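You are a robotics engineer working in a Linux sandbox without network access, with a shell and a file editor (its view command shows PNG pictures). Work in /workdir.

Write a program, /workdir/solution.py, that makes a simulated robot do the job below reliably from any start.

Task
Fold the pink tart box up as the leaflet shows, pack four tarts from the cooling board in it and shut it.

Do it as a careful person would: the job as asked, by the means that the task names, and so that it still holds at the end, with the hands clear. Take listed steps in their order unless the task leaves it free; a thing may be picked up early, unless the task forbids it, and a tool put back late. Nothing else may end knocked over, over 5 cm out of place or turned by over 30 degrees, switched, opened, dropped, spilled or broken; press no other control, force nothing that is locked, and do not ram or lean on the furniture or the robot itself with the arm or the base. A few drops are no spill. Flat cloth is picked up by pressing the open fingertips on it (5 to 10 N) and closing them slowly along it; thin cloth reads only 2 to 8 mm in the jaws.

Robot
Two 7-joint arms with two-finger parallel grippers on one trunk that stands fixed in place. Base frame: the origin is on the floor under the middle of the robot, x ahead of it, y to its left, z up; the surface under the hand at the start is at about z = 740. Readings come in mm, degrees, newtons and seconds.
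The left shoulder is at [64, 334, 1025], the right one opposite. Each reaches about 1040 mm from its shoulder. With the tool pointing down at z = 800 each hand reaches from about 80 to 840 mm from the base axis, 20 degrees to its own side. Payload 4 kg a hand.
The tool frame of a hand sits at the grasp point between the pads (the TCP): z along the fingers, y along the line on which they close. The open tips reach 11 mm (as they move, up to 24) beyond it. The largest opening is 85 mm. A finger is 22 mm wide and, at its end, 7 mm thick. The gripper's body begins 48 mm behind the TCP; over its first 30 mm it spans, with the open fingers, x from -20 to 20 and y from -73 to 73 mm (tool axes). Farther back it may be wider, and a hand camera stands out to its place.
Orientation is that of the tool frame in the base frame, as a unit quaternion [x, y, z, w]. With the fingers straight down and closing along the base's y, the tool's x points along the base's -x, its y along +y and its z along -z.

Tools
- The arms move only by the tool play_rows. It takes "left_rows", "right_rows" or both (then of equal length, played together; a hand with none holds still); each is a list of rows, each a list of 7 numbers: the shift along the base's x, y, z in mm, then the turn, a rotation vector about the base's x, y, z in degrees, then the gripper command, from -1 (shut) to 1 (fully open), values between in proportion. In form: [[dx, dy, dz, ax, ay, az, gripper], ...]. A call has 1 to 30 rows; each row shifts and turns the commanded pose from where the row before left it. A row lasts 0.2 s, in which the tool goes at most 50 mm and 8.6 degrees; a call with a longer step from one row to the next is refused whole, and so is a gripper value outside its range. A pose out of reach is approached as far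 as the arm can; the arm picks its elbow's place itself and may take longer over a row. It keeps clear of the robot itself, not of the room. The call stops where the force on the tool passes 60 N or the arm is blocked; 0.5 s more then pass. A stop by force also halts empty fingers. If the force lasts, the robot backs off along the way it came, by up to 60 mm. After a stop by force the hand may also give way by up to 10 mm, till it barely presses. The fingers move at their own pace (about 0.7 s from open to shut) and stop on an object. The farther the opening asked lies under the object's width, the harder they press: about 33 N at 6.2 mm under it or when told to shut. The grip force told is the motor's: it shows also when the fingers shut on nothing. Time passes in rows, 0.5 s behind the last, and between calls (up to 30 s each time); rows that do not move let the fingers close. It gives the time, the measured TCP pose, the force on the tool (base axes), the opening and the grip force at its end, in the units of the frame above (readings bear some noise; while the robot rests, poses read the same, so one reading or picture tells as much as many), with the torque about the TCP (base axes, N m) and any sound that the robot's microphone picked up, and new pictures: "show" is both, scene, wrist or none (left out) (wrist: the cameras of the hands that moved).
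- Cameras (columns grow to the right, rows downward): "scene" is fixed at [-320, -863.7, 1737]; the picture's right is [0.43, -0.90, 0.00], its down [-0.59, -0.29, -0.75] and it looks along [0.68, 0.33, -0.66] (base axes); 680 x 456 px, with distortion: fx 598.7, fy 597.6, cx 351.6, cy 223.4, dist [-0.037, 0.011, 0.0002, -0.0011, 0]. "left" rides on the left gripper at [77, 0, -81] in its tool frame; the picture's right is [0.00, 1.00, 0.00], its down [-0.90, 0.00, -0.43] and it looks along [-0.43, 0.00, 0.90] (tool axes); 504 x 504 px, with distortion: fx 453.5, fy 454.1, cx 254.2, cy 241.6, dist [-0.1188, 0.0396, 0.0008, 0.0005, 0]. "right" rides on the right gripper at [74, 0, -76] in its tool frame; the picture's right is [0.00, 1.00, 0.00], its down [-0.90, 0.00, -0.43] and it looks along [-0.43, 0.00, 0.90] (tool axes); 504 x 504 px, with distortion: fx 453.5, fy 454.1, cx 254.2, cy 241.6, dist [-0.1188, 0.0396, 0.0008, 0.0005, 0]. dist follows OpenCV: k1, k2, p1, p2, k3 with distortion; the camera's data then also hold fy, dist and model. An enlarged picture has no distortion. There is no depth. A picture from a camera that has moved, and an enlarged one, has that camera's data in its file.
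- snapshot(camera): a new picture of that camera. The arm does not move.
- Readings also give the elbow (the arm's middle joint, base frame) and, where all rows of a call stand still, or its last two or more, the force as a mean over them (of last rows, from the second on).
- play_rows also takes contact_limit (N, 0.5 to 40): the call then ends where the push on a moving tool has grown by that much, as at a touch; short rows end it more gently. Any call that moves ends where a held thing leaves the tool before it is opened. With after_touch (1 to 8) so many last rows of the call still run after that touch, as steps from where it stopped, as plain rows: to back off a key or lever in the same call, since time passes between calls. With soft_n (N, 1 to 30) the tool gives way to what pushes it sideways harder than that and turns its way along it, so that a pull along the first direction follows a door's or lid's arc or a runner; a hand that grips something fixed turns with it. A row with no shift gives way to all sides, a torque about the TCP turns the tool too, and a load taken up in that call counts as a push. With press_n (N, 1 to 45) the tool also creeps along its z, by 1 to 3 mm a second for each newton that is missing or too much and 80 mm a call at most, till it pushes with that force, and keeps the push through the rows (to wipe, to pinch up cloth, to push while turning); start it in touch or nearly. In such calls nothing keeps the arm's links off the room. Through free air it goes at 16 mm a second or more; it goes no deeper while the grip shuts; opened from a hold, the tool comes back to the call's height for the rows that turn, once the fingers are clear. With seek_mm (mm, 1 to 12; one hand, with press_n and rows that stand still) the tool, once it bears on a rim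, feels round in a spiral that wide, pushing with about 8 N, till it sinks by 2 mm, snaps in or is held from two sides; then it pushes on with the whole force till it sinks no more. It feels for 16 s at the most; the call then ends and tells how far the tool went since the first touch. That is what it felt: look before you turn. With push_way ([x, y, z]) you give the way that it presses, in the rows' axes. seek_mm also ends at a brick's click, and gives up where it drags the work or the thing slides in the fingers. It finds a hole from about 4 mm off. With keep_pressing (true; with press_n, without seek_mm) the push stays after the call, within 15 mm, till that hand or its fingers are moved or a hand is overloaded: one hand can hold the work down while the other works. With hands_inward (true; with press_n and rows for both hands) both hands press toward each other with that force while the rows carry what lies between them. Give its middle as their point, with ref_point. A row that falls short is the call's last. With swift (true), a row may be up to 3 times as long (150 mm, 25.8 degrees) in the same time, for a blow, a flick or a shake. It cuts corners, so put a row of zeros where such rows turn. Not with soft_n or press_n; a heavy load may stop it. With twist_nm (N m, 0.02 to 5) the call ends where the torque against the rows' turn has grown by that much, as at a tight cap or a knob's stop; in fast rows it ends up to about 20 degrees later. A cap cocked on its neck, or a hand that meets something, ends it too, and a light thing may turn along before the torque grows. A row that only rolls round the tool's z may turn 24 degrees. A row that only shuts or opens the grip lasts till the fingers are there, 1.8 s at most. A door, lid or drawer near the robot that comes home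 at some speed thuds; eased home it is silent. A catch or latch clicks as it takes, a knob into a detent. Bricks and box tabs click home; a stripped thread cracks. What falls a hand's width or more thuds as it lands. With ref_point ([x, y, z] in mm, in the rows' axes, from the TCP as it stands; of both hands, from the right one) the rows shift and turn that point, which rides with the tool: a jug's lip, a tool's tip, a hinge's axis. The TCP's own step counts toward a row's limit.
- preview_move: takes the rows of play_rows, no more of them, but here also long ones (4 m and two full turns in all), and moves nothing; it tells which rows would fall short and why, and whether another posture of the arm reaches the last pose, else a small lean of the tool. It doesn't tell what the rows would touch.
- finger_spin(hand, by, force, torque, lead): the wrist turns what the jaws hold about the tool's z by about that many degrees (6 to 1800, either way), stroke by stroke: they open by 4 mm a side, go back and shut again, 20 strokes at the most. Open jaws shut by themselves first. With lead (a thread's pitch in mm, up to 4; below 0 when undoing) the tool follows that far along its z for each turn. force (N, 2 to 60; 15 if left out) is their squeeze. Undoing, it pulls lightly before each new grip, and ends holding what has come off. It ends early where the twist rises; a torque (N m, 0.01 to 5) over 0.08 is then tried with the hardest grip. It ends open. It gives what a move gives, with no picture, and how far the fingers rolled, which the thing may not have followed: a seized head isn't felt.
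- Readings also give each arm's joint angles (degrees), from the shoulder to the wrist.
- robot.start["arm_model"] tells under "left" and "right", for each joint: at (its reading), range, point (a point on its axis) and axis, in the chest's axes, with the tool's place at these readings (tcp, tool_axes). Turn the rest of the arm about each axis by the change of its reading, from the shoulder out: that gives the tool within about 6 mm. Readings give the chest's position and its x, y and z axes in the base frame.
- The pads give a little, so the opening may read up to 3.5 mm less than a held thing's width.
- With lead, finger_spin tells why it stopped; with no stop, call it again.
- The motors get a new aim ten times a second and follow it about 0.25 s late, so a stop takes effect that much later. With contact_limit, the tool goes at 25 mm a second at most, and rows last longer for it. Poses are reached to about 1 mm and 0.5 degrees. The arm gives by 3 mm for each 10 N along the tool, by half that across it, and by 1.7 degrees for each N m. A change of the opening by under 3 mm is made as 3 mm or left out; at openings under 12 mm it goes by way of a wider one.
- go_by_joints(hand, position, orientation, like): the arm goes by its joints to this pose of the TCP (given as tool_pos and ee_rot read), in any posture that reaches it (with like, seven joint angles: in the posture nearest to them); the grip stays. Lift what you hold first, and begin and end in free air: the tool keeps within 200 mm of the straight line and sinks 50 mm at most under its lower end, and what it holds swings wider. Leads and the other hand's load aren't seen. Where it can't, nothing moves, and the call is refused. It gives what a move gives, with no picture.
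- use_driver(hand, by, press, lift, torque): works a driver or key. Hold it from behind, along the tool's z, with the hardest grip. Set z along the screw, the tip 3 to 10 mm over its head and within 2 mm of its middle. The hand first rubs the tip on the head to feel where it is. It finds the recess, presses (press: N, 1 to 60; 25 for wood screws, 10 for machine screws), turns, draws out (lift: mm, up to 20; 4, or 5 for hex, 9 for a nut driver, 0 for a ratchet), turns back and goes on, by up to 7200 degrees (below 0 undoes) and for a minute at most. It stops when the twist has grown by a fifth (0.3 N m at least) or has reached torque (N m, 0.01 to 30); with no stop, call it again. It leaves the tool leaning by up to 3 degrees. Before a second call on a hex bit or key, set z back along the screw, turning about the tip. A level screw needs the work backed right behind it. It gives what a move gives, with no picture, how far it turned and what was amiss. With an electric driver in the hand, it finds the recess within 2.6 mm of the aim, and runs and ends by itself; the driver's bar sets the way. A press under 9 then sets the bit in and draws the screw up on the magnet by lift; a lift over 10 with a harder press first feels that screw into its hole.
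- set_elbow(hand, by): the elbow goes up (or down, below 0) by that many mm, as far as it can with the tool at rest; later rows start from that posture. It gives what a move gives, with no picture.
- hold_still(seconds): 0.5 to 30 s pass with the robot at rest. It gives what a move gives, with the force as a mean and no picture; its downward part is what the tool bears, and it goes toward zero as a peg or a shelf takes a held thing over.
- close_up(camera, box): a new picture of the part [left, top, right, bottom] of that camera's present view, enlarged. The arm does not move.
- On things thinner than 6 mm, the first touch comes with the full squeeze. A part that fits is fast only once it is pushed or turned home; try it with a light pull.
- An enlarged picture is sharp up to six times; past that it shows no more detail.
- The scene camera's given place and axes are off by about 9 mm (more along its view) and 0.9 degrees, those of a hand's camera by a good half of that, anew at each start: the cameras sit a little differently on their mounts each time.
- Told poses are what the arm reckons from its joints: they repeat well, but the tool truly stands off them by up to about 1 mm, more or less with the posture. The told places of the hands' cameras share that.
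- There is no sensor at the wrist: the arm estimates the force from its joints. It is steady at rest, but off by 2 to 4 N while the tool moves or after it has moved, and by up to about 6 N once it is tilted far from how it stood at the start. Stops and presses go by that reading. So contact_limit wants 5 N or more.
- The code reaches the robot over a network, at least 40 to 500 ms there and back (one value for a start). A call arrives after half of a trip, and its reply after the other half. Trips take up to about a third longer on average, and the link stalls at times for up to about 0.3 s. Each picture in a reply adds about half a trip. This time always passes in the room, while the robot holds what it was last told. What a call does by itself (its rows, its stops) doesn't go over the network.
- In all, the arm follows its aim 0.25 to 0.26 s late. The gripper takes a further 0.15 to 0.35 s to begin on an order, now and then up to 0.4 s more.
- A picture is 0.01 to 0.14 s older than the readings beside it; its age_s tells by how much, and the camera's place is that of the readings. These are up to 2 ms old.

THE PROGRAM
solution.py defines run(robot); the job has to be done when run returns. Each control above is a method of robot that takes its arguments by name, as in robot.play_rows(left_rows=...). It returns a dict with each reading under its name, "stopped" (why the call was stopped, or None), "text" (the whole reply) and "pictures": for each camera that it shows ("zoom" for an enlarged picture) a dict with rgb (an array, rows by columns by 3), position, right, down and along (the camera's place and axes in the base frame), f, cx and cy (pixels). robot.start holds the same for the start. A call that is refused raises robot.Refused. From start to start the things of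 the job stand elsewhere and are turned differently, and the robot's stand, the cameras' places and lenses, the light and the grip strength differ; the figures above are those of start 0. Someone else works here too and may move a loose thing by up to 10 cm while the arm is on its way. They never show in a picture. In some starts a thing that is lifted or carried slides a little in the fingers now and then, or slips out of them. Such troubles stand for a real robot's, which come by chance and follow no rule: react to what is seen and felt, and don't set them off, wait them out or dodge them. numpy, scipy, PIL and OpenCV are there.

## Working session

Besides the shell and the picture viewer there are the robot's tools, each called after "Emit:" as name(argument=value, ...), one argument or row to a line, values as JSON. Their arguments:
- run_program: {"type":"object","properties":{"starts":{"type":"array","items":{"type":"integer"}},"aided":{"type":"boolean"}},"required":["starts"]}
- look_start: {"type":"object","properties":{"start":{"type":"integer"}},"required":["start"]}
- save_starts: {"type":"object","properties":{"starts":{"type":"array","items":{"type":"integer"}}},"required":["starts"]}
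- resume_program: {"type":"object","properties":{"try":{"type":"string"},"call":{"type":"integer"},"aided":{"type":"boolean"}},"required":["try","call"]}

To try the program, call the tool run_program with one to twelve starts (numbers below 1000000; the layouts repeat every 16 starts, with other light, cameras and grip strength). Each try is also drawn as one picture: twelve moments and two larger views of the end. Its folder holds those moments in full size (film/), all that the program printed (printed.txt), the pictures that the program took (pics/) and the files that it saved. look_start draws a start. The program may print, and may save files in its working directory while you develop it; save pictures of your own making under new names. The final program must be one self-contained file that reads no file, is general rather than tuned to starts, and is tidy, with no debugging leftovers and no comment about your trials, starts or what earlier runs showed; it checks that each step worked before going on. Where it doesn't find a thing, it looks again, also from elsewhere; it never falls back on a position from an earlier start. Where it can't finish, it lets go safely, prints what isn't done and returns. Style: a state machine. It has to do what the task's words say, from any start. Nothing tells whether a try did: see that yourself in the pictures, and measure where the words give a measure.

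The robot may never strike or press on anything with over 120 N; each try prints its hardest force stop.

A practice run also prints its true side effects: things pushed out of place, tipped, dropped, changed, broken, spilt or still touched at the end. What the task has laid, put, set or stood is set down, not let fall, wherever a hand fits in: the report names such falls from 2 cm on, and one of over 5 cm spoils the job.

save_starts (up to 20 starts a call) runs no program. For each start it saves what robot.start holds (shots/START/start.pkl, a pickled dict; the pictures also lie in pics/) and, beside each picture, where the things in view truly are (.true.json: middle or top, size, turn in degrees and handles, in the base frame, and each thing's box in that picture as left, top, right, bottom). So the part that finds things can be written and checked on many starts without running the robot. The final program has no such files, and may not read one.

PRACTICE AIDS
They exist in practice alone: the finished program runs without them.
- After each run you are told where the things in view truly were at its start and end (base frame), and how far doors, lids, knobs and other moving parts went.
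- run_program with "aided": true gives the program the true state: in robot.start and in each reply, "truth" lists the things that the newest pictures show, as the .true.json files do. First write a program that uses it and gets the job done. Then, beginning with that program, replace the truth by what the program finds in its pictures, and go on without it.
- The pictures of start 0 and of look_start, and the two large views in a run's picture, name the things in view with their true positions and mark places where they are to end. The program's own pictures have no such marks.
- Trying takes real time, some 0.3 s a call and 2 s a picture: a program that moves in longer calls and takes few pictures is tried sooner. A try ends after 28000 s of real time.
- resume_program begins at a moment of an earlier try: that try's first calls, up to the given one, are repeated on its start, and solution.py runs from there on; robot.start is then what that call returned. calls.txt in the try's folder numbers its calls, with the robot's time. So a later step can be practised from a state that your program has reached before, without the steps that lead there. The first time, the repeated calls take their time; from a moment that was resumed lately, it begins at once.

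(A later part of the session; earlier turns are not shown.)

```bash
cd /workdir; cat src/e_job.py
```

```text
# --------------------------------------------------------------------------------- the job

CAMERA, GAZE = vec(75, 0, -78), vec(-0.43, 0, 0.9)
SPRING_BACK = 0.6
Fold = namedtuple('Fold', 'least rest peak')
FOLDS = {'side': Fold(85, 90, 154), 'front ear': Fold(77, 83, 146), 'back ear': Fold(88, 93, 162),
         'wing': Fold(91, 96, 162), 'flap': Fold(56, 65, 115)}
ROLLED = ('front wall', 'wall top', 'inner wall')
ROLL_WAY = [((-150, 62), (-178, 28)), ((-100, 70), (-128, 36)), ((-56, 69), (-84, 35)),
            ((-45, 52), (-83, 33)), ((-43, 32), (-83, 25)), ((-50, 18), (-84, 18)),
            ((-56, 7), (-84, 7)), ((-66, 7), (-84, 7))]
TART_TOP, BOARD = 16.0, 10.0
SLOTS = [vec(x, y, CARD + TART_TOP) for x, y in ((31, -31), (-31, 31), (-31, -31), (31, 31))]


def mount_spreads(camera):
    return {(camera, k): 6.0 if k < 3 else 0.7 for k in range(6)}


class Job:
    """The states of the job. Each one returns the name of the next or raises Failure."""

    def __init__(self, robot):
        self.robot, self.readings = robot, dict(robot.start)
        self.left, self.right = (Arm(robot, self.readings, side) for side in ('left', 'right'))
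        self.sight = Sight(740.0)
        self.state = self.sight.state
        self.table, self.touched = None, False
        self.after_placing = 'calibrate'
        self.tarts, self.carrying = [], None

    @property
    def box(self):
        return self.sight.box

    # ---- looking

    def picture(self, camera):
        picture = self.robot.snapshot(camera=camera)['pictures'][camera]
        view = View(camera, picture, [corners for arm in (self.left, self.right)
                                      for corners in arm.outline(whole=arm.side != camera)])
        view.mount(self.state)
        return view

    def picture_of(self, arm, target, distance, roll=0, tilt=25):
        """A picture of a base frame point from a distance, the tool rolled and tilted about so."""
        home = arm.homeward(BASE, target)

        def pose(lean):
            axes = tool(lean[0], home + lean[1], home + 180 + roll)
            return Pose(target - axes @ (CAMERA + distance * GAZE), axes, WIDE)

        leans = itertools.product(range(0, 61, 5), roll * np.linspace(0, 1, 5))
        arm.travel(BASE, pose(min(leans, key=lambda lean: (
            abs(lean[0] - tilt) + 0.2 * abs(lean[1] - roll) + 3 * arm.strain(BASE, [pose(lean)], 670)))))
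        return self.picture(arm.side)

    def upright(self, points, camera=180):
        """Axes for the right hand, as upright as its reach to these box frame points allows."""
        home = self.right.homeward(self.box, vec(*points[0]))
        return self.right.stance(self.box, points, (0, 0, 26), (home, home, home), camera)

    def station(self, arm, y):
        """The pose from which a hand looks at the box round y, clear of the other hand."""
        if arm is self.right:
            point = vec(-65, y, 200)
            axes = self.upright([point])
        else:
            point = vec(110, y, 140)
            axes = arm.stance(self.box, [point], (45, 35, 55), (0, -25, 25))
        return backed(Pose(point, axes, WIDE), TIP)

    def track(self, view, *scans):
        """Fit the box's place to a picture, then search the given hinge ranges and fit all."""
        place = {'x': 8, 'y': 8, 'yaw': 4}
        before = dict(self.state)
        if self.sight.fit([view], place)[0] < 0.4:
            near = dict(self.state)
            share = self.sight.fit([view], place, (2,))[0]
            self.state.update(before)
            self.sight.locate([view], 130, range(-40, 41, 3))
            if self.sight.fit([view], place)[0] < share + 0.1:
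                self.state.update(near)
        for ranges in scans:
            self.sight.scan(view, ranges)
        folded = {name: 3 for name in HINGES if abs(self.state[name]) > 2 and name not in ROLLED[1:]}
        share = self.sight.fit([view], {**place, **folded}, (5, 3, 2))[0]
        if share < 0.35:
            self.state.update(before)
        return share >= 0.35

    def look(self, arm, y, *scans):
        """Look at the box from the hand's station, and from elsewhere if it is not seen there."""
        for shift in (0, 70, -70):
            arm.travel(self.box, self.station(arm, y + shift))
            view = self.picture(arm.side)
            if self.track(view, *scans):
                return view
        raise Failure('the box was not recognised')

    def park(self, arm):
        if arm is self.left:
            point = vec(190, -70, 150)
            axes = arm.stance(self.box, [point], (40, 20, 55), (0, -20, 40))
        else:
            point = vec(-40, 150, 270)
            axes = self.upright([point])
        arm.travel(self.box, Pose(point, axes))

    def edge_at(self, y):
        """The box frame x of the table's edge at this y."""
        inside, further = self.table.frame.from_base(self.box.to_base([(0, y, 0), (1, y, 0)]))[:, 0]
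        return -inside / (further - inside)

    def placed_within(self, tolerance):
        return all(abs(self.edge_at(y) - OVERHANG_EDGE) < tolerance for y in (-130, 130))

    # ---- touching

    def probe(self, frame, pose):
        """Lower the shut right fingers, which in this pose would just touch the table, onto it."""
        arm = self.right
        arm.move(frame, [shifted(pose, 0, 0, 9)])
        for depth in (3, 7, 11):
            arm.move(frame, [shifted(pose, 0, 0, -depth), PAUSE], step=6)
            found = arm.pose(frame)
            height = found.position[2] + (TIP_CORNERS @ found.axes.T)[:, 2].min()
            if height > 1.2 - depth:
                height += frame.origin[2]
                if self.touched and height > self.state['z'] + 2:
                    raise Failure('the fingers came down on something')
                self.state['z'], self.touched = height, True
                return height - frame.origin[2]
        raise Failure('the fingers found no table')

    def hold(self, arm, x, y, toward=0):
        """Press the card onto the table with shut fingers, and keep pressing."""
        box, points = self.box, [(x, y, 0), (x, y, 90)]
        if arm is self.right:
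            axes, force = self.upright(points), 28
        else:
            axes, force = arm.stance(box, points, (40, 34, 50), (toward, toward - 10, toward + 10)), 32
        spot = Pose(vec(x, y, CARD) - lowest_point(axes), axes, 0)
        arm.travel(box, shifted(spot, 0, 0, 90))
        self.press_down(arm, spot, force)

    def press_down(self, arm, spot, force):
        box = self.box
        if arm.move(box, [shifted(spot, 0, 0, 2.5)], contact_limit=10):
            raise Failure('the holding fingers met something on their way down')
        press = dict(press_n=force, push_way=[0, 0, -1], keep_pressing=True)
        before = arm.force(box)
        arm.move(box, [PAUSE] * 6, **press)
        drag = (arm.force(box) - before) * (0.35, 0.35, 0)
        arm.move(BASE, [Pose(arm.position + box.axes @ drag), PAUSE, PAUSE], **press)
        arm.settle()
        if abs(arm.pose(box).position[2] - spot.position[2]) > 5:
            raise Failure('the holding fingers are not on the card')

    def let_go(self, arm):
        arm.rise(self.box, 130)
        if arm is self.left:
            self.park(arm)

    def overfold(self, arm, crease, axes, start, peak):
        """Carry a panel on to its peak angle, making up for the arm's give, and let it set."""
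        box, radius = self.box, crease.length - 7
        way = [crease.touch(axes, angle, radius) for angle in np.arange(peak, start, -8.0)[::-1]]
        give = crease.directions(peak)[1] * (0.62, 0.62, 0.33)
        force = 4.0
        arm.move(box, way + [shifted(way[-1], *(give * force))], step=10)
        for _ in range(4):
            force = np.clip(force + 1.5 * (peak - crease.angle_at(arm.pose(box))), 0, 22)
            arm.move(box, [shifted(way[-1], *(give * force)), PAUSE, PAUSE])
        arm.wait(3)
        back = [crease.touch(axes, peak - less, radius) for less in (15, 35, 55, 70)]
        arm.move(box, back + [shifted(back[-1], *(crease.out * 25 + UP * 50))])

    def fold(self, name, arm, y, stroke, *also):
        """Repeat a stroke, each time further, until the panel is seen to rest where it should."""
        least, rest, peak = next(fold for kind, fold in FOLDS.items() if name.endswith(kind))
        scans = [{hinge: np.arange(-55 if 'ear' in hinge else 0, 125, 3)} for hinge in (name, *also)]
        for attempt in range(5):
            angle = self.state[name]
            if angle >= least:
                return
            if attempt == 4:
                raise Failure(f'the {name} does not stay folded')
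            if attempt and angle > least - 25:
                peak = min(peak + (rest - angle) / SPRING_BACK, 172)
            stroke(name, angle, peak)
            self.state[name] = rest
            self.look(arm, y, *scans)

    def lift_from_below(self, name, angle, peak):
        """The left hand folds a panel that overhangs the table."""
        arm, box, panel = self.left, self.box, PANELS[name]
        x, y = panel.hinge[0], panel.hinge[1] - 10
        crease = Crease((x, y, CARD / 2), panel.out, UP, panel.length)
        axes = arm.stance(box, [(x - 30, y, 20), (x + 75, y, -10), (x + 75, y, 80)],
                          (50, 46, 56), (0, -20, 20))
        start = angle - (10 if angle < 20 else 20)
        under = crease.touch(axes, start, panel.length - 8)._replace(opening=0)
        arm.travel(box, shifted(under, 40, 0, 90))
        if arm.move(box, [shifted(under, 30, 0, 0)]) or arm.move(box, [under], contact_limit=10):
            raise Failure(f'the finger could not get under the {name}')
        self.overfold(arm, crease, axes, start, peak)
        arm.rise(box, 110)

    def lift_by_edge(self, name, angle, peak):
        """The right hand rubs a flat panel's edge up off the table, then folds the panel on."""
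        arm, box, panel = self.right, self.box, PANELS[name]
        along = np.abs(np.cross(panel.out, UP))
        first, second = {'left side': (40, -45), 'left wing': (200, 238), 'flap': (-10, -20)}[name]
        foot, out, length = panel.hinge * np.abs(panel.out), panel.out, panel.length
        axes = self.upright([foot + along * first + out * (length + 20)], bearing(out))
        floor = 0.0

        def at_edge(place, reach, z):
            corners = TIP_CORNERS @ axes.T
            position = foot + along * (place - corners.mean(0) @ along)
            return Pose(position + out * (reach - (corners @ out).min())
                        + UP * (z + floor - corners[:, 2].min()), axes, 0)

        def on_arc(place, degrees, squeeze, sink=0):
            c, s = cos_sin(degrees)
            return at_edge(place, length * c - squeeze, length * s - 1 - degrees / 15 - sink)

        if angle < 14:
            arm.travel(box, at_edge(first, length + 8, 175))
            floor = self.probe(box, at_edge(first, length + 8, 0))
            arm.move(box, [at_edge(first, length + 8, -1), on_arc(first, 0, 1), on_arc(first, 0, 7), PAUSE],
                     step=5)
            arm.move(box, [on_arc(first, a, 7) for a in (3, 7, 12, 18, 24, 32, 40, 48)] + [PAUSE], step=8)
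            arm.move(box, [at_edge(first, length + 8, 0.7 * length)])
        axes = self.upright([foot + along * second + out * (length + 20)], bearing(out))
        if angle >= 14:
            arm.travel(box, at_edge(second, length + 8, 175))
        arm.move(box, [at_edge(second, length + 8, 0.7 * length), at_edge(second, length + 8, 6)])
        arm.move(box, [on_arc(second, a, 3, 6.5) for a in range(24, 73, 8)], step=10)
        crease = Crease(foot + along * second + UP * CARD / 2, out, UP, length)
        self.overfold(arm, crease, axes, 88, peak)
        arm.rise(box, 190)

    def swing_ear(self, name, angle, peak):
        """The right hand swings an ear of a standing side inward."""
        arm, box, panel = self.right, self.box, PANELS[name]
        sign, z = np.sign(panel.hinge[0]), 17
        x = sign * (76.4 + z / np.tan(np.radians(self.state[panel.parent])))
        crease = Crease((x, panel.hinge[1], z), panel.out, (-sign, 0, 0), panel.length, top=44)
        angles = np.linspace(angle - 25, peak, 20)
        rough = [crease.touch(tool(), a, panel.length - 12).position - UP * TIP for a in angles]
        axes = self.upright([min(rough, key=sum) + UP * 40, *rough])
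        way = [crease.touch(axes, a, panel.length - 12)._replace(opening=0) for a in angles]
        arm.travel(box, shifted(way[0], 0, 0, 150))
        arm.move(box, [shifted(way[0], 0, 0, 35)])
        if arm.move(box, way[:1], contact_limit=8):
            raise Failure(f'the finger came down on the {name}')
        arm.move(box, way[1:], step=20)
        arm.wait(5)
        back = [crease.touch(axes, a, panel.length - 12) for a in np.linspace(peak, 60, 6)[1:]]
        arm.move(box, back + [shifted(back[-1], 0, 0, 150)])

    def raise_wall(self, name, seconds):
        """The left hand lifts the front or back wall upright by its overhanging end."""
        arm, box, panel = self.left, self.box, PANELS[name]
        front, y = name == 'front wall', panel.hinge[1]
        radii, ends, length = ((50, 36), (63, 52), 94) if front else ((34, 34), (68, 62), 44)
        outermost = max(ends[0], self.edge_at(y + panel.out[1] * radii[0]) + 17)
        axes = arm.stance(box, [(ends[1], y, 35), (outermost + 45, y + panel.out[1] * radii[0], 0),
                                (outermost + 45, y + panel.out[1] * radii[0], 80)],
                          (50, 46, 56), (0, -10, 30) if front else (0, -15, 15))

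        def at(angle):
            x = np.interp(angle, (25, 60), (outermost, ends[1]))
            crease = Crease((x, y, CARD / 2), panel.out, UP, length, right=77)
            return crease.touch(axes, angle, np.interp(angle, (0, 60), radii))._replace(opening=0)

        arm.travel(box, shifted(at(0), 50, 0, 90))
        arm.move(box, [shifted(at(-8), 40, 0, 0)])
        if arm.move(box, [at(-8)], contact_limit=10):
            raise Failure(f'the finger could not get under the {name}')
        arm.move(box, [at(angle) for angle in np.linspace(0, 94.5, 14)], step=9)
        arm.wait(seconds)
        arm.move(box, [at(70), at(45), at(20), shifted(at(20), 50, 0, 0), shifted(at(20), 50, 0, 90)])
        self.state[name] = 35

    def lean_jaws(self, places, x, lean, most):
        """The least lean from the one given with which the left jaws reach all these places."""
        return min(range(lean, most + 1, 2), key=lambda tried: tried + 3 * self.left.strain(
            self.box, [jaws(*place, x, tried) for place in places]))

    # ---- states

    def find_box(self):
        point = vec(300, 150, self.state['z'] + 310)
        self.left.travel(BASE, Pose(point, tool(20, self.left.homeward(BASE, point))))
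        views = []
        for spot in (None, (560, -450), (620, -100), (620, 200), (400, -650)):
            if spot is not None:
                views.append(self.picture_of(self.right, vec(*spot, self.state['z']), 520, tilt=35))
            scene = self.picture('scene')
            self.state.update(x=600.0, y=-200.0, yaw=0.0)
            if self.sight.locate([scene, *views], 560, range(0, 360, 4)) > 0.45:
                return 'survey'
        raise Failure('the box was not found')

    def survey(self):
        arm, views = self.right, []
        for x, y, distance, roll in ((30, 70, 470, 0), (0, 0, 310, 75), (40, -170, 450, 0),
                                     (40, 260, 450, 0), (0, 110, 310, -75)):
            views.append(self.picture_of(arm, self.box.to_base((x, y, 0)), distance, roll))
            if len(views) == 1 and self.sight.locate(views, 140, range(-40, 41, 2)) < 0.45:
                raise Failure('the box is not where it was seen')
        free = {'x': 15, 'y': 15, 'z': 0.1 if self.touched else 15, 'yaw': 4, **mount_spreads('right')}
        if min(self.sight.fit(views, free, (24, 16, 10, 6, 3, 2, 2))) < 0.5:
            raise Failure('the views of the box disagree')
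        self.table = Table(self.sight, views)
        self.note_tarts(views + [self.picture('scene')])
        return 'place_box'

    def place_box(self):
        arm = self.right
        for _ in range(16):
            view = self.picture_of(arm, self.box.to_base((0, 55, 0)), 400)
            if not self.track(view):
                raise Failure('the box was lost while it was pushed')
            pusher = Pusher(self.sight, self.table, arm)
            if self.touched and self.placed_within(7) and abs(pusher.place[0].imag - pusher.goal) < 16:
                return self.after_placing
            push = pusher.plan()
            frame = Frame((*self.table.frame.origin[:2], self.state['z']), self.table.frame.yaw)
            start = Pose(push.start - lowest_point(push.axes), push.axes, 0)
            arm.travel(frame, shifted(start, 0, 0, 70))
            z = self.probe(frame, start) + 0.3 if push.start[0] < -20 else 0.8
            end = shifted(start, *(push.direction * push.length + UP * z))
            arm.move(frame, [shifted(start, 0, 0, z)])
            arm.move(frame, [end, PAUSE], step=8)
            arm.move(frame, [shifted(end, *(-10 * push.direction + UP * lift)) for lift in (1, 70)])
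            self.state['x'], self.state['y'], _ = frame.to_base(push.result[0])
            self.state['yaw'] = frame.yaw + push.result[1]
        raise Failure('the box could not be pushed to the edge')

    def calibrate(self):
        views = [self.picture_of(self.right, self.box.to_base((0, y, 0)), 300, roll, 10)
                 for y, roll in ((110, -75), (-20, 75), (0, -30))]
        self.park(self.right)
        for y in (-50, 40):
            self.left.travel(self.box, self.station(self.left, y))
            views.append(self.picture('left'))
        self.park(self.left)
        free = {'x': 3, 'y': 3, 'yaw': 1, **mount_spreads('right'), **mount_spreads('left')}
        if min(self.sight.fit(views, free, (20, 14, 10, 6, 3, 2, 2))) < 0.5:
            raise Failure('the views of the box disagree')
        return 'fold_right_side'

    def fold_right_side(self):
        self.hold(self.right, -25, 20)
        self.look(self.left, -20)
        self.fold('right side', self.left, -20, self.lift_from_below, 'right front ear', 'right back ear')
        self.park(self.left)
        self.let_go(self.right)
        return 'fold_left_side'

    def fold_left_side(self):
        self.look(self.right, 0)
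        self.hold(self.left, 5, 45, toward=15)
        self.look(self.right, 0)
        self.fold('left side', self.right, 0, self.lift_by_edge, 'left front ear', 'left back ear')
        for ear in ('left front ear', 'right front ear'):
            self.fold(ear, self.right, -20, self.swing_ear)
        self.left.rise(self.box, 90)
        return 'fold_back_ears'

    def fold_back_ears(self):
        self.hold(self.left, 5, -45, toward=-25)
        self.look(self.right, 20)
        for ear in ('left back ear', 'right back ear'):
            self.fold(ear, self.right, 20, self.swing_ear)
        self.let_go(self.left)
        return 'roll_front'

    def roll_front(self):
        arm = self.left
        self.hold(self.right, -20, 30)
        self.look(arm, -60)
        if self.state['front wall'] < 20:
            self.raise_wall('front wall', 4)
            self.look(arm, -60, {'front wall': np.arange(0, 90, 2)})
        if self.state['front wall'] < 20:
            raise Failure('the front wall did not rise')
        box, lean = self.box, self.lean_jaws(ROLL_WAY, 20, 30, 42)
        way = [jaws(*place, 20, lean) for place in ROLL_WAY]
        arm.sounds = ''
        arm.travel(box, shifted(way[0], 70, -30, 25))
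        arm.move(box, [shifted(way[0], 0, -25, 20), way[0]])
        arm.move(box, way[1:4], step=8, swing=5)
        for pose in way[4:]:
            arm.move(box, [pose, PAUSE, PAUSE], step=6, swing=5)
        ROCK
        axes = arm.stance(box, [(0, -78, 47), (0, -78, 80)], (30, 24, 46), (0, -20, 20))
        seat = Pose(vec(0, -78, 47) - lowest_point(axes), axes, 0)
        arm.travel(box, shifted(seat, 0, 0, 30))
        arm.move(box, [seat])
        arm.move(box, [PAUSE] * 10, press_n=14, push_way=[0, 0, -1])
        arm.rise(box, 110)
        self.state.update(dict.fromkeys(ROLLED, 90.0))
        self.look(arm, -60, dict(zip(ROLLED, (np.arange(30, 91, 10), (0, 45, 90), np.arange(0, 91, 18)))))
        if min(self.state[name] for name in ROLLED) < 82 or 'click' not in arm.sounds:
            raise Failure('the tabs did not click into their slots')
        self.right.rise(box, 90)
        return 'fold_back_wall'

    def fold_back_wall(self):
        arm = self.left
        self.hold(self.right, -20, -25)
        self.look(arm, 110)
        self.raise_wall('back wall', 1)
        self.look(arm, 110, {'back wall': np.arange(0, 70, 1)})
        if self.state['back wall'] < 12:
            raise Failure('the back wall did not rise')
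        box, radius = self.box, 88
        axes = arm.stance(box, [(5, 170, 0), (5, 110, 110)], (40, 34, 52), (-5, -30, 10))
        way = [Pose(vec(5, 81.5, CARD) + vec(0, *cos_sin(angle)) * radius - lowest_point(axes), axes, 0)
               for angle in np.linspace(75, 6, 8)]
        arm.travel(box, shifted(way[0], 60, 0, 50))
        arm.move(box, way[:1])
        arm.move(box, way[1:], step=12)
        self.press_down(arm, Pose(vec(5, 81.5 + radius, CARD) - lowest_point(axes), axes), 32)
        self.state['back wall'] = self.state['lid'] = 0.0
        self.right.rise(box, 200)
        return 'fold_lid'

    def fold_lid(self):
        self.look(self.right, 200)
        for name in ('left wing', 'flap'):
            self.fold(name, self.right, 200, self.lift_by_edge)
        self.let_go(self.left)
        return 'fold_right_wing'

    def fold_right_wing(self):
        self.hold(self.right, -20, 215)
        self.look(self.left, 190)
        self.fold('right wing', self.left, 190, self.lift_from_below)
        self.right.rise(self.box, 130)
        return 'raise_lid'

    def raise_lid(self):
        self.hold(self.right, -20, -25)
        self.look(self.left, 110, {'back wall': np.arange(0, 20, 1)})
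        self.raise_wall('back wall', 5)
        self.look(self.left, 80, {'back wall': np.arange(0, 70, 1)})
        if self.state['back wall'] < 25:
            raise Failure('the lid did not stay up')
        self.park(self.left)
        self.let_go(self.right)
        return 'pack'
```

```bash
cd /workdir; cat stages.py
```

```text
from lib import *
V=tool(0,0,(-1,0,0))
def A_(b,n): return b.truth.get('pink tart box '+n,{}).get('now',99)
def push(b):
    B=b.box();h='right';R=V
    b.to(h,(-145,55,60),R,1);b.mv(h,[((-145,55,12.0),R),((-129,55,12),R)])
    n=unit(A(1,-1,0));d=B.o@n-690/2**.5
    b.B=BoxF(B.o-n*(d-45),135)
    b.mv(h,[((-131.3,55,12),R),S,((-140,55,60),R,-1)],v=10);b.rep(h,'pushed');b.box()
def felt(b,h,H,e0,n0,L):
    p,R=b.pose(h);P=b.B.inv(p)+FINGER@(b.B.R.T@R).T-A(*H)
    u,v=P@A(*e0),P@A(*n0);r=np.hypot(u,v);k=r<=L
    return np.degrees(np.arctan2(v,u)+np.arcsin(1.5/r))[k].max()
def overfold(b,h,R,H,e0,n0,L,a0,top,names,r=None):
    r=r or L-7
    at=lambda a:against(R,H,e0,n0,a,r,L)
    n=np.cos(np.radians(top))*A(*n0)-np.sin(np.radians(top))*A(*e0)
    lead=n*A(.62,.62,.33);f=4
    b.mv(h,[(at(a),R) for a in np.linspace(a0,top,int((top-a0)/8)+2)]+[(at(top)+lead*f,R)],v=10)
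    for k in range(5):
        a=felt(b,h,H,e0,n0,L);b.rep(h,f'f={f:.1f} felt {a:.1f}',*names)
        f=np.clip(f+(top-a)*1.5,0,25)
        b.mv(h,[(at(top)+lead*f,R),S,S])
    b.note(b.r.hold_still(seconds=2));b.rep(h,f'f={f:.1f} felt {felt(b,h,H,e0,n0,L):.1f}',*names)
    b.mv(h,[(at(a),R) for a in (top-15,top-35,top-55,top-70)])
    return at(top-70)
def right_wall(b):
    b.box();b.hold('right',-25,20,V,28);b.box()
    h='left';R=tool(50,0,(0,0,1))
    at=lambda a:against(R,(76.3,-10,1.5),(1,0,0),(0,0,1),a,36,44)
    b.to(h,at(0)+A(50,0,100),R,-1);b.mv(h,[(at(-10)+A(35,0,0),R),(at(-10),R)])
    p=overfold(b,h,R,(76.3,-10,1.5),(1,0,0),(0,0,1),44,0,154,('right side','right back ear'))
    b.mv(h,[(p+A(40,0,80),R)]);b.rep(h,'rest','right side','right back ear')
    b.up('right',110);b.mv('right',[((-130,45,110),None)])
def left_wall(b):
    b.box();b.hold('left',10,-55,tool(40,0,(0,0,1)),32);b.box()
    h='right';R=V
    edge=lambda x,z:A(-x-11,-10,z+T)
    def arc(a,d): return edge(76.3+44*np.cos(np.radians(a))-d,z0-1+44*np.sin(np.radians(a))-a/15)
    b.to(h,edge(128,8),R,-1)
    b.mv(h,[(edge(128,-3),R),S],v=6)
    z0=b.B.inv(b.pose(h)[0])[2]-T
    b.mv(h,[(edge(128,z0-1),R),(arc(0,1),R),(arc(0,7),R),S],v=5);b.rep(h,'loaded','left side')
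    b.mv(h,[(arc(a,7),R) for a in (3,7,12,18,24,32,40,48)]+[S],v=8);b.rep(h,'lifted','left side')
    assert A_(b,'left side')>20
    b.mv(h,[(edge(128,30),R),(edge(128,8)+A(0,45,0),R)]);b.box()
    at=lambda a:against(R,(-76.3,35,1.5),(-1,0,0),(0,0,1),a,37,44)
    b.mv(h,[(arc(a,3)+A(0,45,-7),R) for a in range(24,73,8)],v=10)
    p=overfold(b,h,R,(-76.3,35,1.5),(-1,0,0),(0,0,1),44,92,154,('left side','left back ear'))
    b.mv(h,[(p+A(-25,0,50),R)]);b.rep(h,'rest','left side','left back ear')
def ear(b,sx,sy,top=145,R=V):
    h='right';b.box()
    sd=('right' if sx>0 else 'left');name=sd+(' back' if sy>0 else ' front')+' ear'
    side=A_(b,sd+' side');z=17
    hx=sx*(76.3+z/np.tan(np.radians(side)))
    L=50 if sy>0 else 57
    at=lambda a:against(R,(hx,sy*78.5,z),(0,sy,0),(-sx,0,0),a,L-12,L,44-z)
    b.to(h,at(-50)+A(0,0,45),R,-1);b.mv(h,[(at(-50),R)]+[(at(a),R) for a in np.linspace(-35,top,18)],v=20)
    b.note(b.r.hold_still(seconds=5));b.rep(h,'peak',name,sd+' side')
    b.mv(h,[(at(a),R) for a in np.linspace(top,60,6)[1:]]+[(at(60)+A(0,0,50),R)]);b.rep(h,'rest',name,sd+' side')
def ears(b):
    ear(b,-1,1);ear(b,1,1,R=tool(0,0,(-1,0,0)))
    b.mv('right',[((-110,100,110),None)])
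    b.up('left',75);b.box();b.hold('left',10,52,tool(40,0,(0,0,1)),32)
    b.mv('right',[((-110,-100,110),None)])
    ear(b,-1,-1);ear(b,1,-1);b.zz(0,0,20,110)
FN=('front wall','wall top','inner wall','left front ear','right front ear','left side','right side')
def front_up(b):
    b.box();b.mv('right',[((-120,-60,120),None)]);b.up('left',60);b.mv('left',[((120,-60,120),None)])
    b.box();b.hold('right',-20,30,V,28);b.box()
    h='left';R=tool(50,0,(0,0,1))
    def at(a):
        x=np.interp(a,[35,70],[63,52])
        return against(R,(x,-81.5,1.5),(0,-1,0),(0,0,1),a,np.interp(a,[0,60],[50,36]),94,xmax=77-x)
    b.to(h,at(0)+A(70,0,70),R,-1);b.mv(h,[(at(-8)+A(50,0,0),R),(at(-8),R)]);b.rep(h,'under',*FN)
    b.mv(h,[(at(a),R) for a in np.linspace(0,50,8)],v=9);b.rep(h,'half',*FN)
    b.mv(h,[(at(a),R) for a in np.linspace(56,95,6)],v=9);b.note(b.r.hold_still(seconds=4));b.rep(h,'peak',*FN);b.zz(0,-80,30)
    b.mv(h,[(at(a),R) for a in (70,45)]+[(at(45)+A(40,-30,10),R)]);b.sync(h);b.rep(h,'rest',*FN)
def jaws(pu,pl,x,lean=30):
    pu=A(0,*pu);pl=A(0,*pl);w=np.linalg.norm(pu-pl);c=(pu-pl)/w;d0=A(0,c[2],-c[1]);l=np.radians(lean)
    z=d0*np.cos(l)-A(1,0,0)*np.sin(l);xx=-A(1,0,0)*np.cos(l)-d0*np.sin(l)
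    R=np.stack([xx,np.cross(z,xx),z],1)
    return ((pu+pl)/2+A(x,0,0)-R@A(-11,0,tiplen(w)),R,gw(w))
def snd(r): return [(k,v) for k,v in r.items() if k not in('text','truth','pictures') and isinstance(v,str)]
def roll(b):
    b.box();h='left';x=20
    K=[((-150,62),(-178,28)),((-100,70),(-128,36)),((-56,69),(-84,35)),((-45,52),(-83,33)),((-43,32),(-83,25)),((-50,18),(-84,18)),((-56,7),(-84,7)),((-66,7),(-84,7))]
    P=[jaws(*k,x) for k in K]
    b.mv(h,[((110,-200,70),None)])
    b.to(h,*P[0])
    b.mv(h,P[1:4],v=8,w=5);b.rep(h,'k3',*FN)
    for i,p in enumerate(P[4:]):
        r=b.mv(h,[p,S,S],v=6,w=5);b.rep(h,f'k{i+4}',*FN);print(snd(r),b.last['left_width'],b.last['left_finger_force'])
    r=b.mv(h,[(P[-1][0]+A(0,-3,0),None,-1),S,S,S]);b.rep(h,'shut',*FN);print(snd(r),b.last['left_width'],b.last['left_finger_force']);b.zz(0,-80,30,70)
    r=b.mv(h,[(None,None,gw(35)),S,S,(P[-1][0]+A(20,0,70),None)]);b.rep(h,'off',*FN);print(snd(r));b.zz(0,-80,30,70)
LN=('back wall','lid','lid flap','left lid wing','right lid wing')
def heard(r): return [l for l in r['text'].split('\n') if any(k in l for k in('sound','heard','click','micro'))]
def seat(b):
    b.box();h='left';R=tool(30,0,(0,0,1))
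    p=A(0,-78,47)-low(R)
    b.to(h,p+A(0,0,25),R,-1);b.mv(h,[(p,R)])
    r=b.go(h,[S]*10,press_n=14,push_way=[0,0,-1]);b.rep(h,'seat',*FN);print(heard(r))
    b.up(h,50);b.rep(h,'off',*FN)
def friction_lift(b,H,e0,L,name,R,top,side):
    h='right';H=A(*H);e0=A(*e0)
    edge=lambda r,z:H*A(1,1,0)+e0*(r+11)+A(0,0,z+T)
    def arc(a,d): return edge(L*np.cos(np.radians(a))-d,z0-1+L*np.sin(np.radians(a))-a/15)
    b.to(h,edge(L+8,70),R,-1);b.to(h,edge(L+8,8),R)
    b.mv(h,[(edge(L+8,-3),R),S],v=6)
    z0=b.B.inv(b.pose(h)[0])[2]-T
    b.mv(h,[(edge(L+8,z0-1),R),(arc(0,1),R),(arc(0,7),R),S],v=5);b.rep(h,'loaded',name)
    b.mv(h,[(arc(a,7),R) for a in (3,7,12,18,24,32,40,48)]+[S],v=8);b.rep(h,'lifted',name)
    assert A_(b,name)>20
    side=A(*side)
    b.mv(h,[(edge(L+8,24),R),(edge(L+8,5)+side,R)]);b.box()
    b.mv(h,[(arc(a,3)+side+A(0,0,-6),R) for a in range(24,73,8)],v=10)
    p=overfold(b,h,R,H+side,e0,(0,0,1),L,92,top,(name,))
    b.mv(h,[(p+e0*25+A(0,0,50),R)]);b.rep(h,'rest',name)
def wings(b,top=135,ftop=135):
    b.box();b.up('right',110);b.mv('left',[((150,60,130),None)])
    b.hold('right',-20,225,V,28);b.box()
    h='left';R=tool(50,0,(0,0,1));H=(72,195,1.5)
    at=lambda a:against(R,H,(1,0,0),(0,0,1),a,28,35)
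    b.to(h,at(0)+A(50,0,100),R,-1);b.mv(h,[(at(-10)+A(35,0,0),R),(at(-10),R)])
    p=overfold(b,h,R,H,(1,0,0),(0,0,1),35,0,top,('right lid wing',))
    b.mv(h,[(p+A(40,0,80),R)]);b.rep(h,'rest','right lid wing')
    b.up('right',110);b.mv('right',[((-130,225,110),None)])
    b.box();b.hold('left',5,170,tool(40,0,(0,0,1)),32);wings2(b,top,ftop)
def wings2(b,top=135,ftop=135):
    b.box()
    friction_lift(b,(-72,200,1.5),(-1,0,0),35,'left lid wing',V,top,(0,35,0))
    friction_lift(b,(-10,277.7,1.5),(0,1,0),35,'lid flap',tool(0,0,(0,1,0)),ftop,(-10,0,0))
    b.zz(0,200,20,100)

def back_up(b):
    b.box();b.mv('right',[((-100,200,150),None)]);b.up('left',80);b.mv('left',[((130,120,130),None)])
    b.to('right',(-100,0,150),V);b.box();b.hold('right',-20,-25,V,28);b.box()
    h='left';R=tool(50,0,(0,0,1))
    def at(a):
        x=np.interp(a,[35,70],[63,55])
        return against(R,(x,81.6,1.5),(0,1,0),(0,0,1),a,np.interp(a,[0,60],[36,34]),200,xmax=77-x)
    b.to(h,at(0)+A(70,0,70),R,-1);b.mv(h,[(at(-8)+A(50,0,0),R),(at(-8),R)]);b.rep(h,'under',*LN)
    b.mv(h,[(at(a),R) for a in np.linspace(0,96,13)],v=9);b.note(b.r.hold_still(seconds=5));b.rep(h,'peak',*LN);b.zz(0,80,80,130)
    b.mv(h,[(at(a),R) for a in (70,45)]+[(at(45)+A(60,10,0),R)]);b.sync(h);b.rep(h,'rest',*LN);b.zz(0,80,80,130)
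def close(b):
    b.box();b.up('right',170);b.mv('right',[((-100,60,260),None)])
    h='left';p,R,_=jaws((-60,22),(-96,22),46,45)
    b.mv(h,[((170,0,130),None)])
    b.to(h,p-R[:,2]*60,R,gw(36));b.mv(h,[(p,R),(None,None,-1),S]);b.rep(h,'pinch',*LN);print(b.last['left_width'])
    b.box();h='right';R=tool(20,90,(-1,0,0))
    a0=A_(b,'back wall')
    at1=lambda a:against(R,(0,81.6,1.5),(0,1,0),(0,0,1),a,178,198)
    at2=lambda a:against(R,(0,81.6,44.6),(0,0,1),(0,-1,0),a,np.interp(a,[0,80],[135,125]),155)
    b.to(h,at1(a0)+A(0,20,110),R,-1);b.mv(h,[(at1(a0)+A(0,20,0),R)])
    for a1 in(60,90):
        b.mv(h,[(at1(a),R) for a in np.linspace(a0,a1,7)],v=20);b.rep(h,a1,*LN);a0=a1
    a0=0
    for a1 in(20,35,50):
        b.mv(h,[(at2(a),R) for a in np.linspace(a0,a1,4)],v=15);b.rep(h,a1,*LN);a0=a1
    b.zz(0,0,60,100)
    b.mv('left',[(None,None,gw(30)),S,S,(p-b.here('left')[1][:,2]*70,None)]);b.rep(h,'free',*LN)
    for a1 in(62,70,75,78):
        b.mv(h,[(at2(a),R) for a in np.linspace(a0,a1,3)],v=10);b.rep(h,a1,*LN);a0=a1
    b.zz(0,0,40,80)
def recrease(b,top=170):
    b.box();h='right'
    for H,e0,name,R in (((-10,277.7,1.5),(0,1,0),'lid flap',tool(0,0,(0,1,0))),((-72,235,1.5),(-1,0,0),'left lid wing',V)):
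        at=lambda a:against(R,H,e0,(0,0,1),a,26,35)
        b.to(h,at(60)+A(0,0,50),R,-1);b.mv(h,[(at(60),R)])
        p=overfold(b,h,R,H,e0,(0,0,1),35,75,top,(name,),r=26)
        b.mv(h,[(p+A(*e0)*25+A(0,0,50),R)]);b.rep(h,'rest',*LN)
    b.up('left',80);b.mv('left',[((150,170,130),None)])
    b.box();b.hold('right',-20,225,V,28);b.box()
    h='left';R=tool(50,0,(0,0,1));H=(72,195,1.5)
    at=lambda a:against(R,H,(1,0,0),(0,0,1),a,26,35)
    b.to(h,at(60)+A(30,0,50),R,-1);b.mv(h,[(at(60),R)])
    p=overfold(b,h,R,H,(1,0,0),(0,0,1),35,75,top,('right lid wing',),r=26)
    b.mv(h,[(p+A(40,0,80),R)]);b.rep(h,'rest',*LN);b.zz(0,200,20,100)
def close2(b):
    b.box();b.up('right',170);b.mv('right',[((-100,60,260),None)])
    h='left';p,R,_=jaws((-60,22),(-96,22),46,45)
    b.mv(h,[((170,0,130),None)])
    b.to(h,p-R[:,2]*60,R,gw(36));b.mv(h,[(p,R),(None,None,-1),S]);b.rep(h,'pinch',*LN);print(b.last['left_width'])
    b.box();h='right';R=tool(20,90,(-1,0,0))
    a0=A_(b,'back wall')
    at1=lambda a:against(R,(0,81.6,1.5),(0,1,0),(0,0,1),a,178,198)
    at2=lambda a:against(R,(0,81.6,44.6),(0,0,1),(0,-1,0),a,np.interp(a,[0,80],[135,125]),155)
    b.to(h,at1(a0)+A(0,20,110),R,-1);b.mv(h,[(at1(a0)+A(0,20,0),R)])
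    for a1 in(60,90):
        b.mv(h,[(at1(a),R) for a in np.linspace(a0,a1,7)],v=20);b.rep(h,a1,*LN);a0=a1
    a0=0
    for a1 in(35,50,56):
        b.mv(h,[(at2(a),R) for a in np.linspace(a0,a1,4)],v=15);b.rep(h,a1,*LN);a0=a1
        assert abs(b.F(h)[2])<9
    b.zz(0,0,60,100)
    b.mv('left',[(None,None,gw(30)),S,S,(p-b.here('left')[1][:,2]*110,None)]);b.rep(h,'free',*LN)
    for a1 in(65,72,76,80,84,88,92,95):
        r=b.mv(h,[(at2(a),R) for a in np.linspace(a0,a1,3)[1:]]+[S,S],v=10);b.rep(h,a1,*LN);a0=a1;print(heard(r))
        if abs(b.F(h)[2])>14:break
    b.zz(0,0,40,80)
    b.note(b.r.hold_still(seconds=6));b.rep(h,'held',*LN)
    for dz in (4,10,25,60):
        r=b.mv(h,[(at2(a0)+A(0,0,dz),R),S,S,S]);b.rep(h,f'up {dz}',*LN);print(heard(r))
    b.note(b.r.hold_still(seconds=6));b.rep(h,'later',*LN);b.zz(0,0,40,80)
def wings3(b,top=162,ftop=115):
    wings2(b,top,ftop)
    b.up('left',80);b.mv('left',[((150,170,130),None)])
    b.box();b.hold('right',-20,225,V,28);b.box()
    h='left';R=tool(50,0,(0,0,1));H=(72,195,1.5)
    at=lambda a:against(R,H,(1,0,0),(0,0,1),a,26,35)
    b.to(h,at(60)+A(30,0,50),R,-1);b.mv(h,[(at(60),R)])
    p=overfold(b,h,R,H,(1,0,0),(0,0,1),35,75,top,('right lid wing',),r=26)
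    b.mv(h,[(p+A(40,0,80),R)]);b.rep(h,'rest',*LN)
def back_up2(b):
    b.box();b.up('right',110);b.mv('left',[((150,200,130),None)])
    b.box();b.hold('right',-20,-25,V,28);b.box()
    h='left';R=tool(50,0,(0,0,1))
    def at(a):
        x=np.interp(a,[15,40],[70,55])
        return against(R,(x,81.6,1.5),(0,1,0),(0,0,1),a,130,200,xmax=72-x)
    b.to(h,at(0)+A(70,0,70),R,-1);b.mv(h,[(at(-3)+A(50,0,0),R),(at(-3),R)]);b.rep(h,'under',*LN)
    b.mv(h,[(at(a),R) for a in np.linspace(0,93,13)],v=20);b.note(b.r.hold_still(seconds=5));b.rep(h,'peak',*LN);b.zz(0,80,80,130)
    b.mv(h,[(at(a),R) for a in (80,65,50,35,20)]+[(at(20)+A(60,10,0),R)],v=30);b.sync(h);b.rep(h,'rest',*LN);b.zz(0,80,80,130)
    b.up('right',170);b.mv('right',[((-100,60,260),None)])
def back_up3(b):
    b.box();b.to('right',(-100,0,170),V,-1);b.hold('right',-20,-25,V,28);b.box()
    h='left';R=tool(50,0,(0,0,1))
    def at(a):
        x=np.interp(a,[20,50],[68,62])
        return against(R,(x,81.6,1.5),(0,1,0),(0,0,1),a,34,44,xmax=77-x)
    b.to(h,at(0)+A(70,0,70),R,-1);b.mv(h,[(at(-8)+A(50,0,0),R),(at(-8),R)]);b.rep(h,'under',*LN)
    for a0,a1 in((0,30),(30,60),(60,94)):
        b.mv(h,[(at(a),R) for a in np.linspace(a0,a1,5)],v=9);b.rep(h,a1,*LN)
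    b.note(b.r.hold_still(seconds=5));b.rep(h,'peak',*LN);b.zz(0,80,80,130)
    b.mv(h,[(at(a),R) for a in (70,45)]+[(at(45)+A(60,10,0),R),((250,60,130),R)]);b.sync(h);b.rep(h,'rest',*LN)
    b.up('right',150)
def pack(b):
    B=b.box();h='right'
    T4=[(743,-178),(707,-102),(779,-252),(815,-327)]
    for (x,y),(sx,sy),w in zip(T4,((-1,-1),(1,-1),(-1,1),(1,1)),(49,47,44,0)):
        R=B.R@tool(0,0,(-1,-1,0) if sx*sy>0 else (1,-1,0))
        P=A(x,y,755+tiplen(51))
        b.travel(h,P+A(0,0,110),R,gw(70));b.sync(h)
        b.go(h,[(P,R),S]);b.go(h,[(None,None,gw(w)),S,S]);b.say(h,f'w={w}')
        b.go(h,[(P+A(0,0,70),R)]);b.note(b.r.hold_still(seconds=1));b.say(h,'up')
        Q=B(sx*29.5,sy*29.5,3+5+tiplen(51))
        b.go(h,[(Q+A(0,0,70),R),(Q+A(0,0,5),R)]);b.go(h,[(Q,R),S],v=5);b.say(h,'in')
        b.go(h,[(None,None,gw(58)),S,S,(Q+A(0,0,70),R)]);b.note(b.r.hold_still(seconds=1));b.say(h,'out')
    b.go(h,[(B(-120,0,200),R)]);b.zz(0,0,20,70)
def both(b,wl,wr,**k):
    L=b.rows('left',b.W(wl),1e9,1e9);Rr=b.rows('right',b.W(wr),1e9,1e9)
    r=b.note(b.r.play_rows(left_rows=L,right_rows=Rr,**k))
    if r['stopped']: print('STOP',r['stopped']);b.sync('left');b.sync('right')
    return r
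def flapf(t):
    s,c=np.sin(np.radians(t)),np.cos(np.radians(t))
    return A(0,81.6-153*s,44.6+153*c),A(0,-s,c),A(0,-c,-s)
def close4(b):
    b.box();h='right';R=tool(20,90,(-1,0,0));X0=-30
    at1=lambda a:against(R,(X0,81.6,1.5),(0,1,0),(0,0,1),a,150,198)
    at2=lambda a:against(R,(X0,81.6,44.6),(0,0,1),(0,-1,0),a,np.interp(a,[0,60],[110,90]),155)
    b.mv(h,[((-120,0,270),None)])
    b.to(h,at1(55)+A(0,20,110),R,-1);b.mv(h,[(at1(55)+A(0,20,0),R)])
    b.mv(h,[(at1(a),R) for a in np.linspace(55,90,7)],v=20);b.rep(h,90,*LN)
    b.mv(h,[(at2(a),R) for a in np.linspace(0,66,12)],v=20);b.rep(h,66,*LN)
    b.box();b.mv(h,[(at2(66),R)]);b.box()
    Q=tool(45,-45,(1,1,0))
    def g(t,a,r):
        H,e,n=flapf(t);return against(Q,H+A(35,0,0),e,n,a,r,35)
    b.to('left',g(66,60,22)+A(30,-30,30),Q,-1);b.mv('left',[(g(66,60,22),Q)]);b.zz(0,0,60,100)
    b.mv('left',[(g(66,a,22),Q) for a in range(65,106,5)]+[S],v=6);b.rep('left','guide',*LN);b.zz(0,0,60,100)
    ts=np.linspace(66,79.5,10)[1:]
    both(b,[(g(t,105,np.interp(t,[66,79.5],[22,15])),Q) for t in ts],[(at2(t),R) for t in ts]);b.rep('left','in',*LN);b.zz(0,0,60,100)
    p=b.here('left')[0];b.mv('left',[(p+A(0,-12,3),None),(p+A(90,-60,70),None)]);b.rep(h,'free',*LN)
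    a0=79.5
    for a1 in(84,88,91):
        r=b.mv(h,[(at2(a),R) for a in np.linspace(a0,a1,3)[1:]]+[S,S],v=10);b.rep(h,a1,*LN);a0=a1;print(heard(r))
        if abs(b.F(h)[2])>14:break
    b.note(b.r.hold_still(seconds=5));b.rep(h,'held',*LN)
    b.mv(h,[(at2(a0)+A(0,0,80),R),S,S,S]);b.rep(h,'up',*LN)
    b.note(b.r.hold_still(seconds=10));b.zz(0,0,40,70);b.rep(h,'later',*LN)
def straddle(t,v,x=35,w=38,depth=17,lean=35):
    H,e,n=flapf(t);top=H-1.5*n
    pl=top+e*v+n*depth;pu=top+e*(v-np.sqrt(w*w-depth*depth))
    return jaws(pu[1:],pl[1:],x,lean)
def close5(b):
    b.box();b.mv('right',[((-100,60,260),None)])
    h='left';p,R,_=jaws((-60,29),(-96,29),44,55)
    b.mv(h,[((190,0,130),None)])
    b.to(h,p-R[:,2]*60,R,gw(36));b.mv(h,[(p,R),(None,None,-1),S]);b.rep(h,'pinch',*LN);print(b.last['left_width'])
    b.box();h='right';R=tool(20,90,(-1,0,0));X0=-35
    a0=35
    at1=lambda a:against(R,(X0,81.6,1.5),(0,1,0),(0,0,1),a,178,198)
    at2=lambda a:against(R,(X0,81.6,44.6),(0,0,1),(0,-1,0),a,np.interp(a,[0,60],[135,105]),155)
    b.to(h,at1(a0)+A(0,20,110),R,-1);b.mv(h,[(at1(a0)+A(0,20,0),R)])
    b.mv(h,[(at1(a),R) for a in np.linspace(a0,90,12)],v=20);b.rep(h,90,*LN)
    a0=0
    for a1 in(35,50,63):
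        b.mv(h,[(at2(a),R) for a in np.linspace(a0,a1,5)],v=15);b.rep(h,a1,*LN);a0=a1
        assert abs(b.F(h)[2])<9
    b.zz(0,0,60,100)
    h='left'
    b.mv(h,[(None,None,gw(30)),S,S,(p-b.here(h)[1][:,2]*80,None)]);b.rep(h,'free',*LN)
    p,Q,g=straddle(62,13)
    b.to(h,p-Q[:,2]*60,Q,g);b.mv(h,[(p-Q[:,2]*10,Q)]);b.mv(h,[(p,Q)],v=8);b.rep(h,'straddle',*LN)
    h='right';q=against(R,(X0+35,81.6,1.5),(0,1,0),(0,0,1),90,30,44)
    b.mv(h,[(at2(63)+A(0,25,40),R),(q+A(0,15,80),R),(q+A(0,15,0),R),(q,R)]);b.rep(h,'stop',*LN);b.zz(0,0,60,100)
    h='left'
    b.mv(h,[straddle(62,4),straddle(66,-4),S],v=5);b.rep(h,'tuck',*LN)
    b.mv(h,[straddle(t,-4) for t in (70,74,78,81)]+[S],v=6);b.rep(h,'in',*LN);b.zz(0,0,60,100)
    p,Q,g=straddle(81,10)
    b.mv(h,[(p,Q),S],v=5);b.rep(h,'back',*LN)
    b.mv(h,[(p+A(30,-20,50),Q,-1),S,S]);b.rep(h,'off',*LN);b.zz(0,0,40,70)
    Q=tool(35,0,(0,0,1));p=A(0,-55,46)-low(Q)
    b.to(h,p+A(0,0,50),Q,-1)
    for dz in(10,3,-1):
        r=b.mv(h,[(p+A(0,0,dz),Q),S,S],v=8);b.rep(h,dz,*LN);print(heard(r))
    b.note(b.r.hold_still(seconds=5));b.rep(h,'held',*LN)
    b.mv(h,[(p+A(0,0,20),Q),(p+A(180,0,100),Q)]);b.mv('right',[(q+A(0,25,0),R),(q+A(0,25,150),R)]);b.zz(0,0,40,70);b.rep(h,'up',*LN)
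    b.note(b.r.hold_still(seconds=20));b.zz(0,0,40,70);b.rep(h,'later',*LN)
def close6(b):
    b.box();B=b.B
    h='left';p=b.here(h)[0]
    b.mv(h,[(None,None,gw(24)),S,S,(p-b.here(h)[1][:,2]*80,None)]);b.rep(h,'free',*LN)
    R=tool(20,90,(-1,0,0));X0=-35
    at2=lambda a:against(R,(X0,81.6,44.6),(0,0,1),(0,-1,0),a,np.interp(a,[0,60],[135,105]),155)
    b.mv('right',[(at2(a),R) for a in(55,59,63)],v=10);b.rep('right','63',*LN)
    W=42;D=19
    p,Q,g=straddle(62,16,w=W,depth=D)
    b.to(h,p-Q[:,2]*60,Q,g);b.mv(h,[(p-Q[:,2]*10,Q)]);b.mv(h,[(p,Q)],v=8);b.rep(h,'straddle',*LN)
    h='right';K=tool(15,90,(0,1,0));q=A(0,84.5,28)-K@A(-11,0,tiplen(85))
    b.mv(h,[(at2(63)+A(0,25,40),R),(q+A(-35,25,80),R)]);b.to(h,q+A(0,20,70),K,1);b.mv(h,[(q+A(0,20,0),K)]);b.mv(h,[(q,K)],v=8);b.rep(h,'stop',*LN)
    h='left'
    b.mv(h,[straddle(t,v,w=W,depth=D) for t,v in((62,4),(65,-9))]+[S],v=5);b.rep(h,'tuck',*LN);b.zz(0,0,60,100)
    pass
    b.mv(h,[straddle(t,-9,w=W,depth=D) for t in (70,74,78,81.5)]+[S],v=6);b.rep(h,'in',*LN);b.zz(0,0,60,100)
    def press(t,up):
        H,e,n=flapf(t);pu=H-1.5*n+e*(-9-np.sqrt(W*W-D*D));c,s=np.cos(np.radians(up)),np.sin(np.radians(up))
        return jaws(pu[1:],(pu+A(0,-c,s)*W)[1:],35,35)
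    b.mv(h,[press(81.5,-5),press(82,8),S],v=6,w=5);b.rep(h,'turned',*LN)
    for t in(86,90,92):
        r=b.mv(h,[press(t,8),S,S],v=6);b.rep(h,t,*LN);print(heard(r))
    b.note(b.r.hold_still(seconds=5));b.rep(h,'held',*LN)
    p=b.here(h)[0]
    b.mv(h,[(p+A(0,0,20),None),(p+A(180,0,100),None)]);b.rep(h,'L off',*LN);b.mv('right',[(q+A(0,25,0),K),(q+A(0,25,150),K)]);b.zz(0,0,40,70);b.rep(h,'up',*LN)
    b.note(b.r.hold_still(seconds=20));b.zz(0,0,40,70);b.rep(h,'later',*LN)
```

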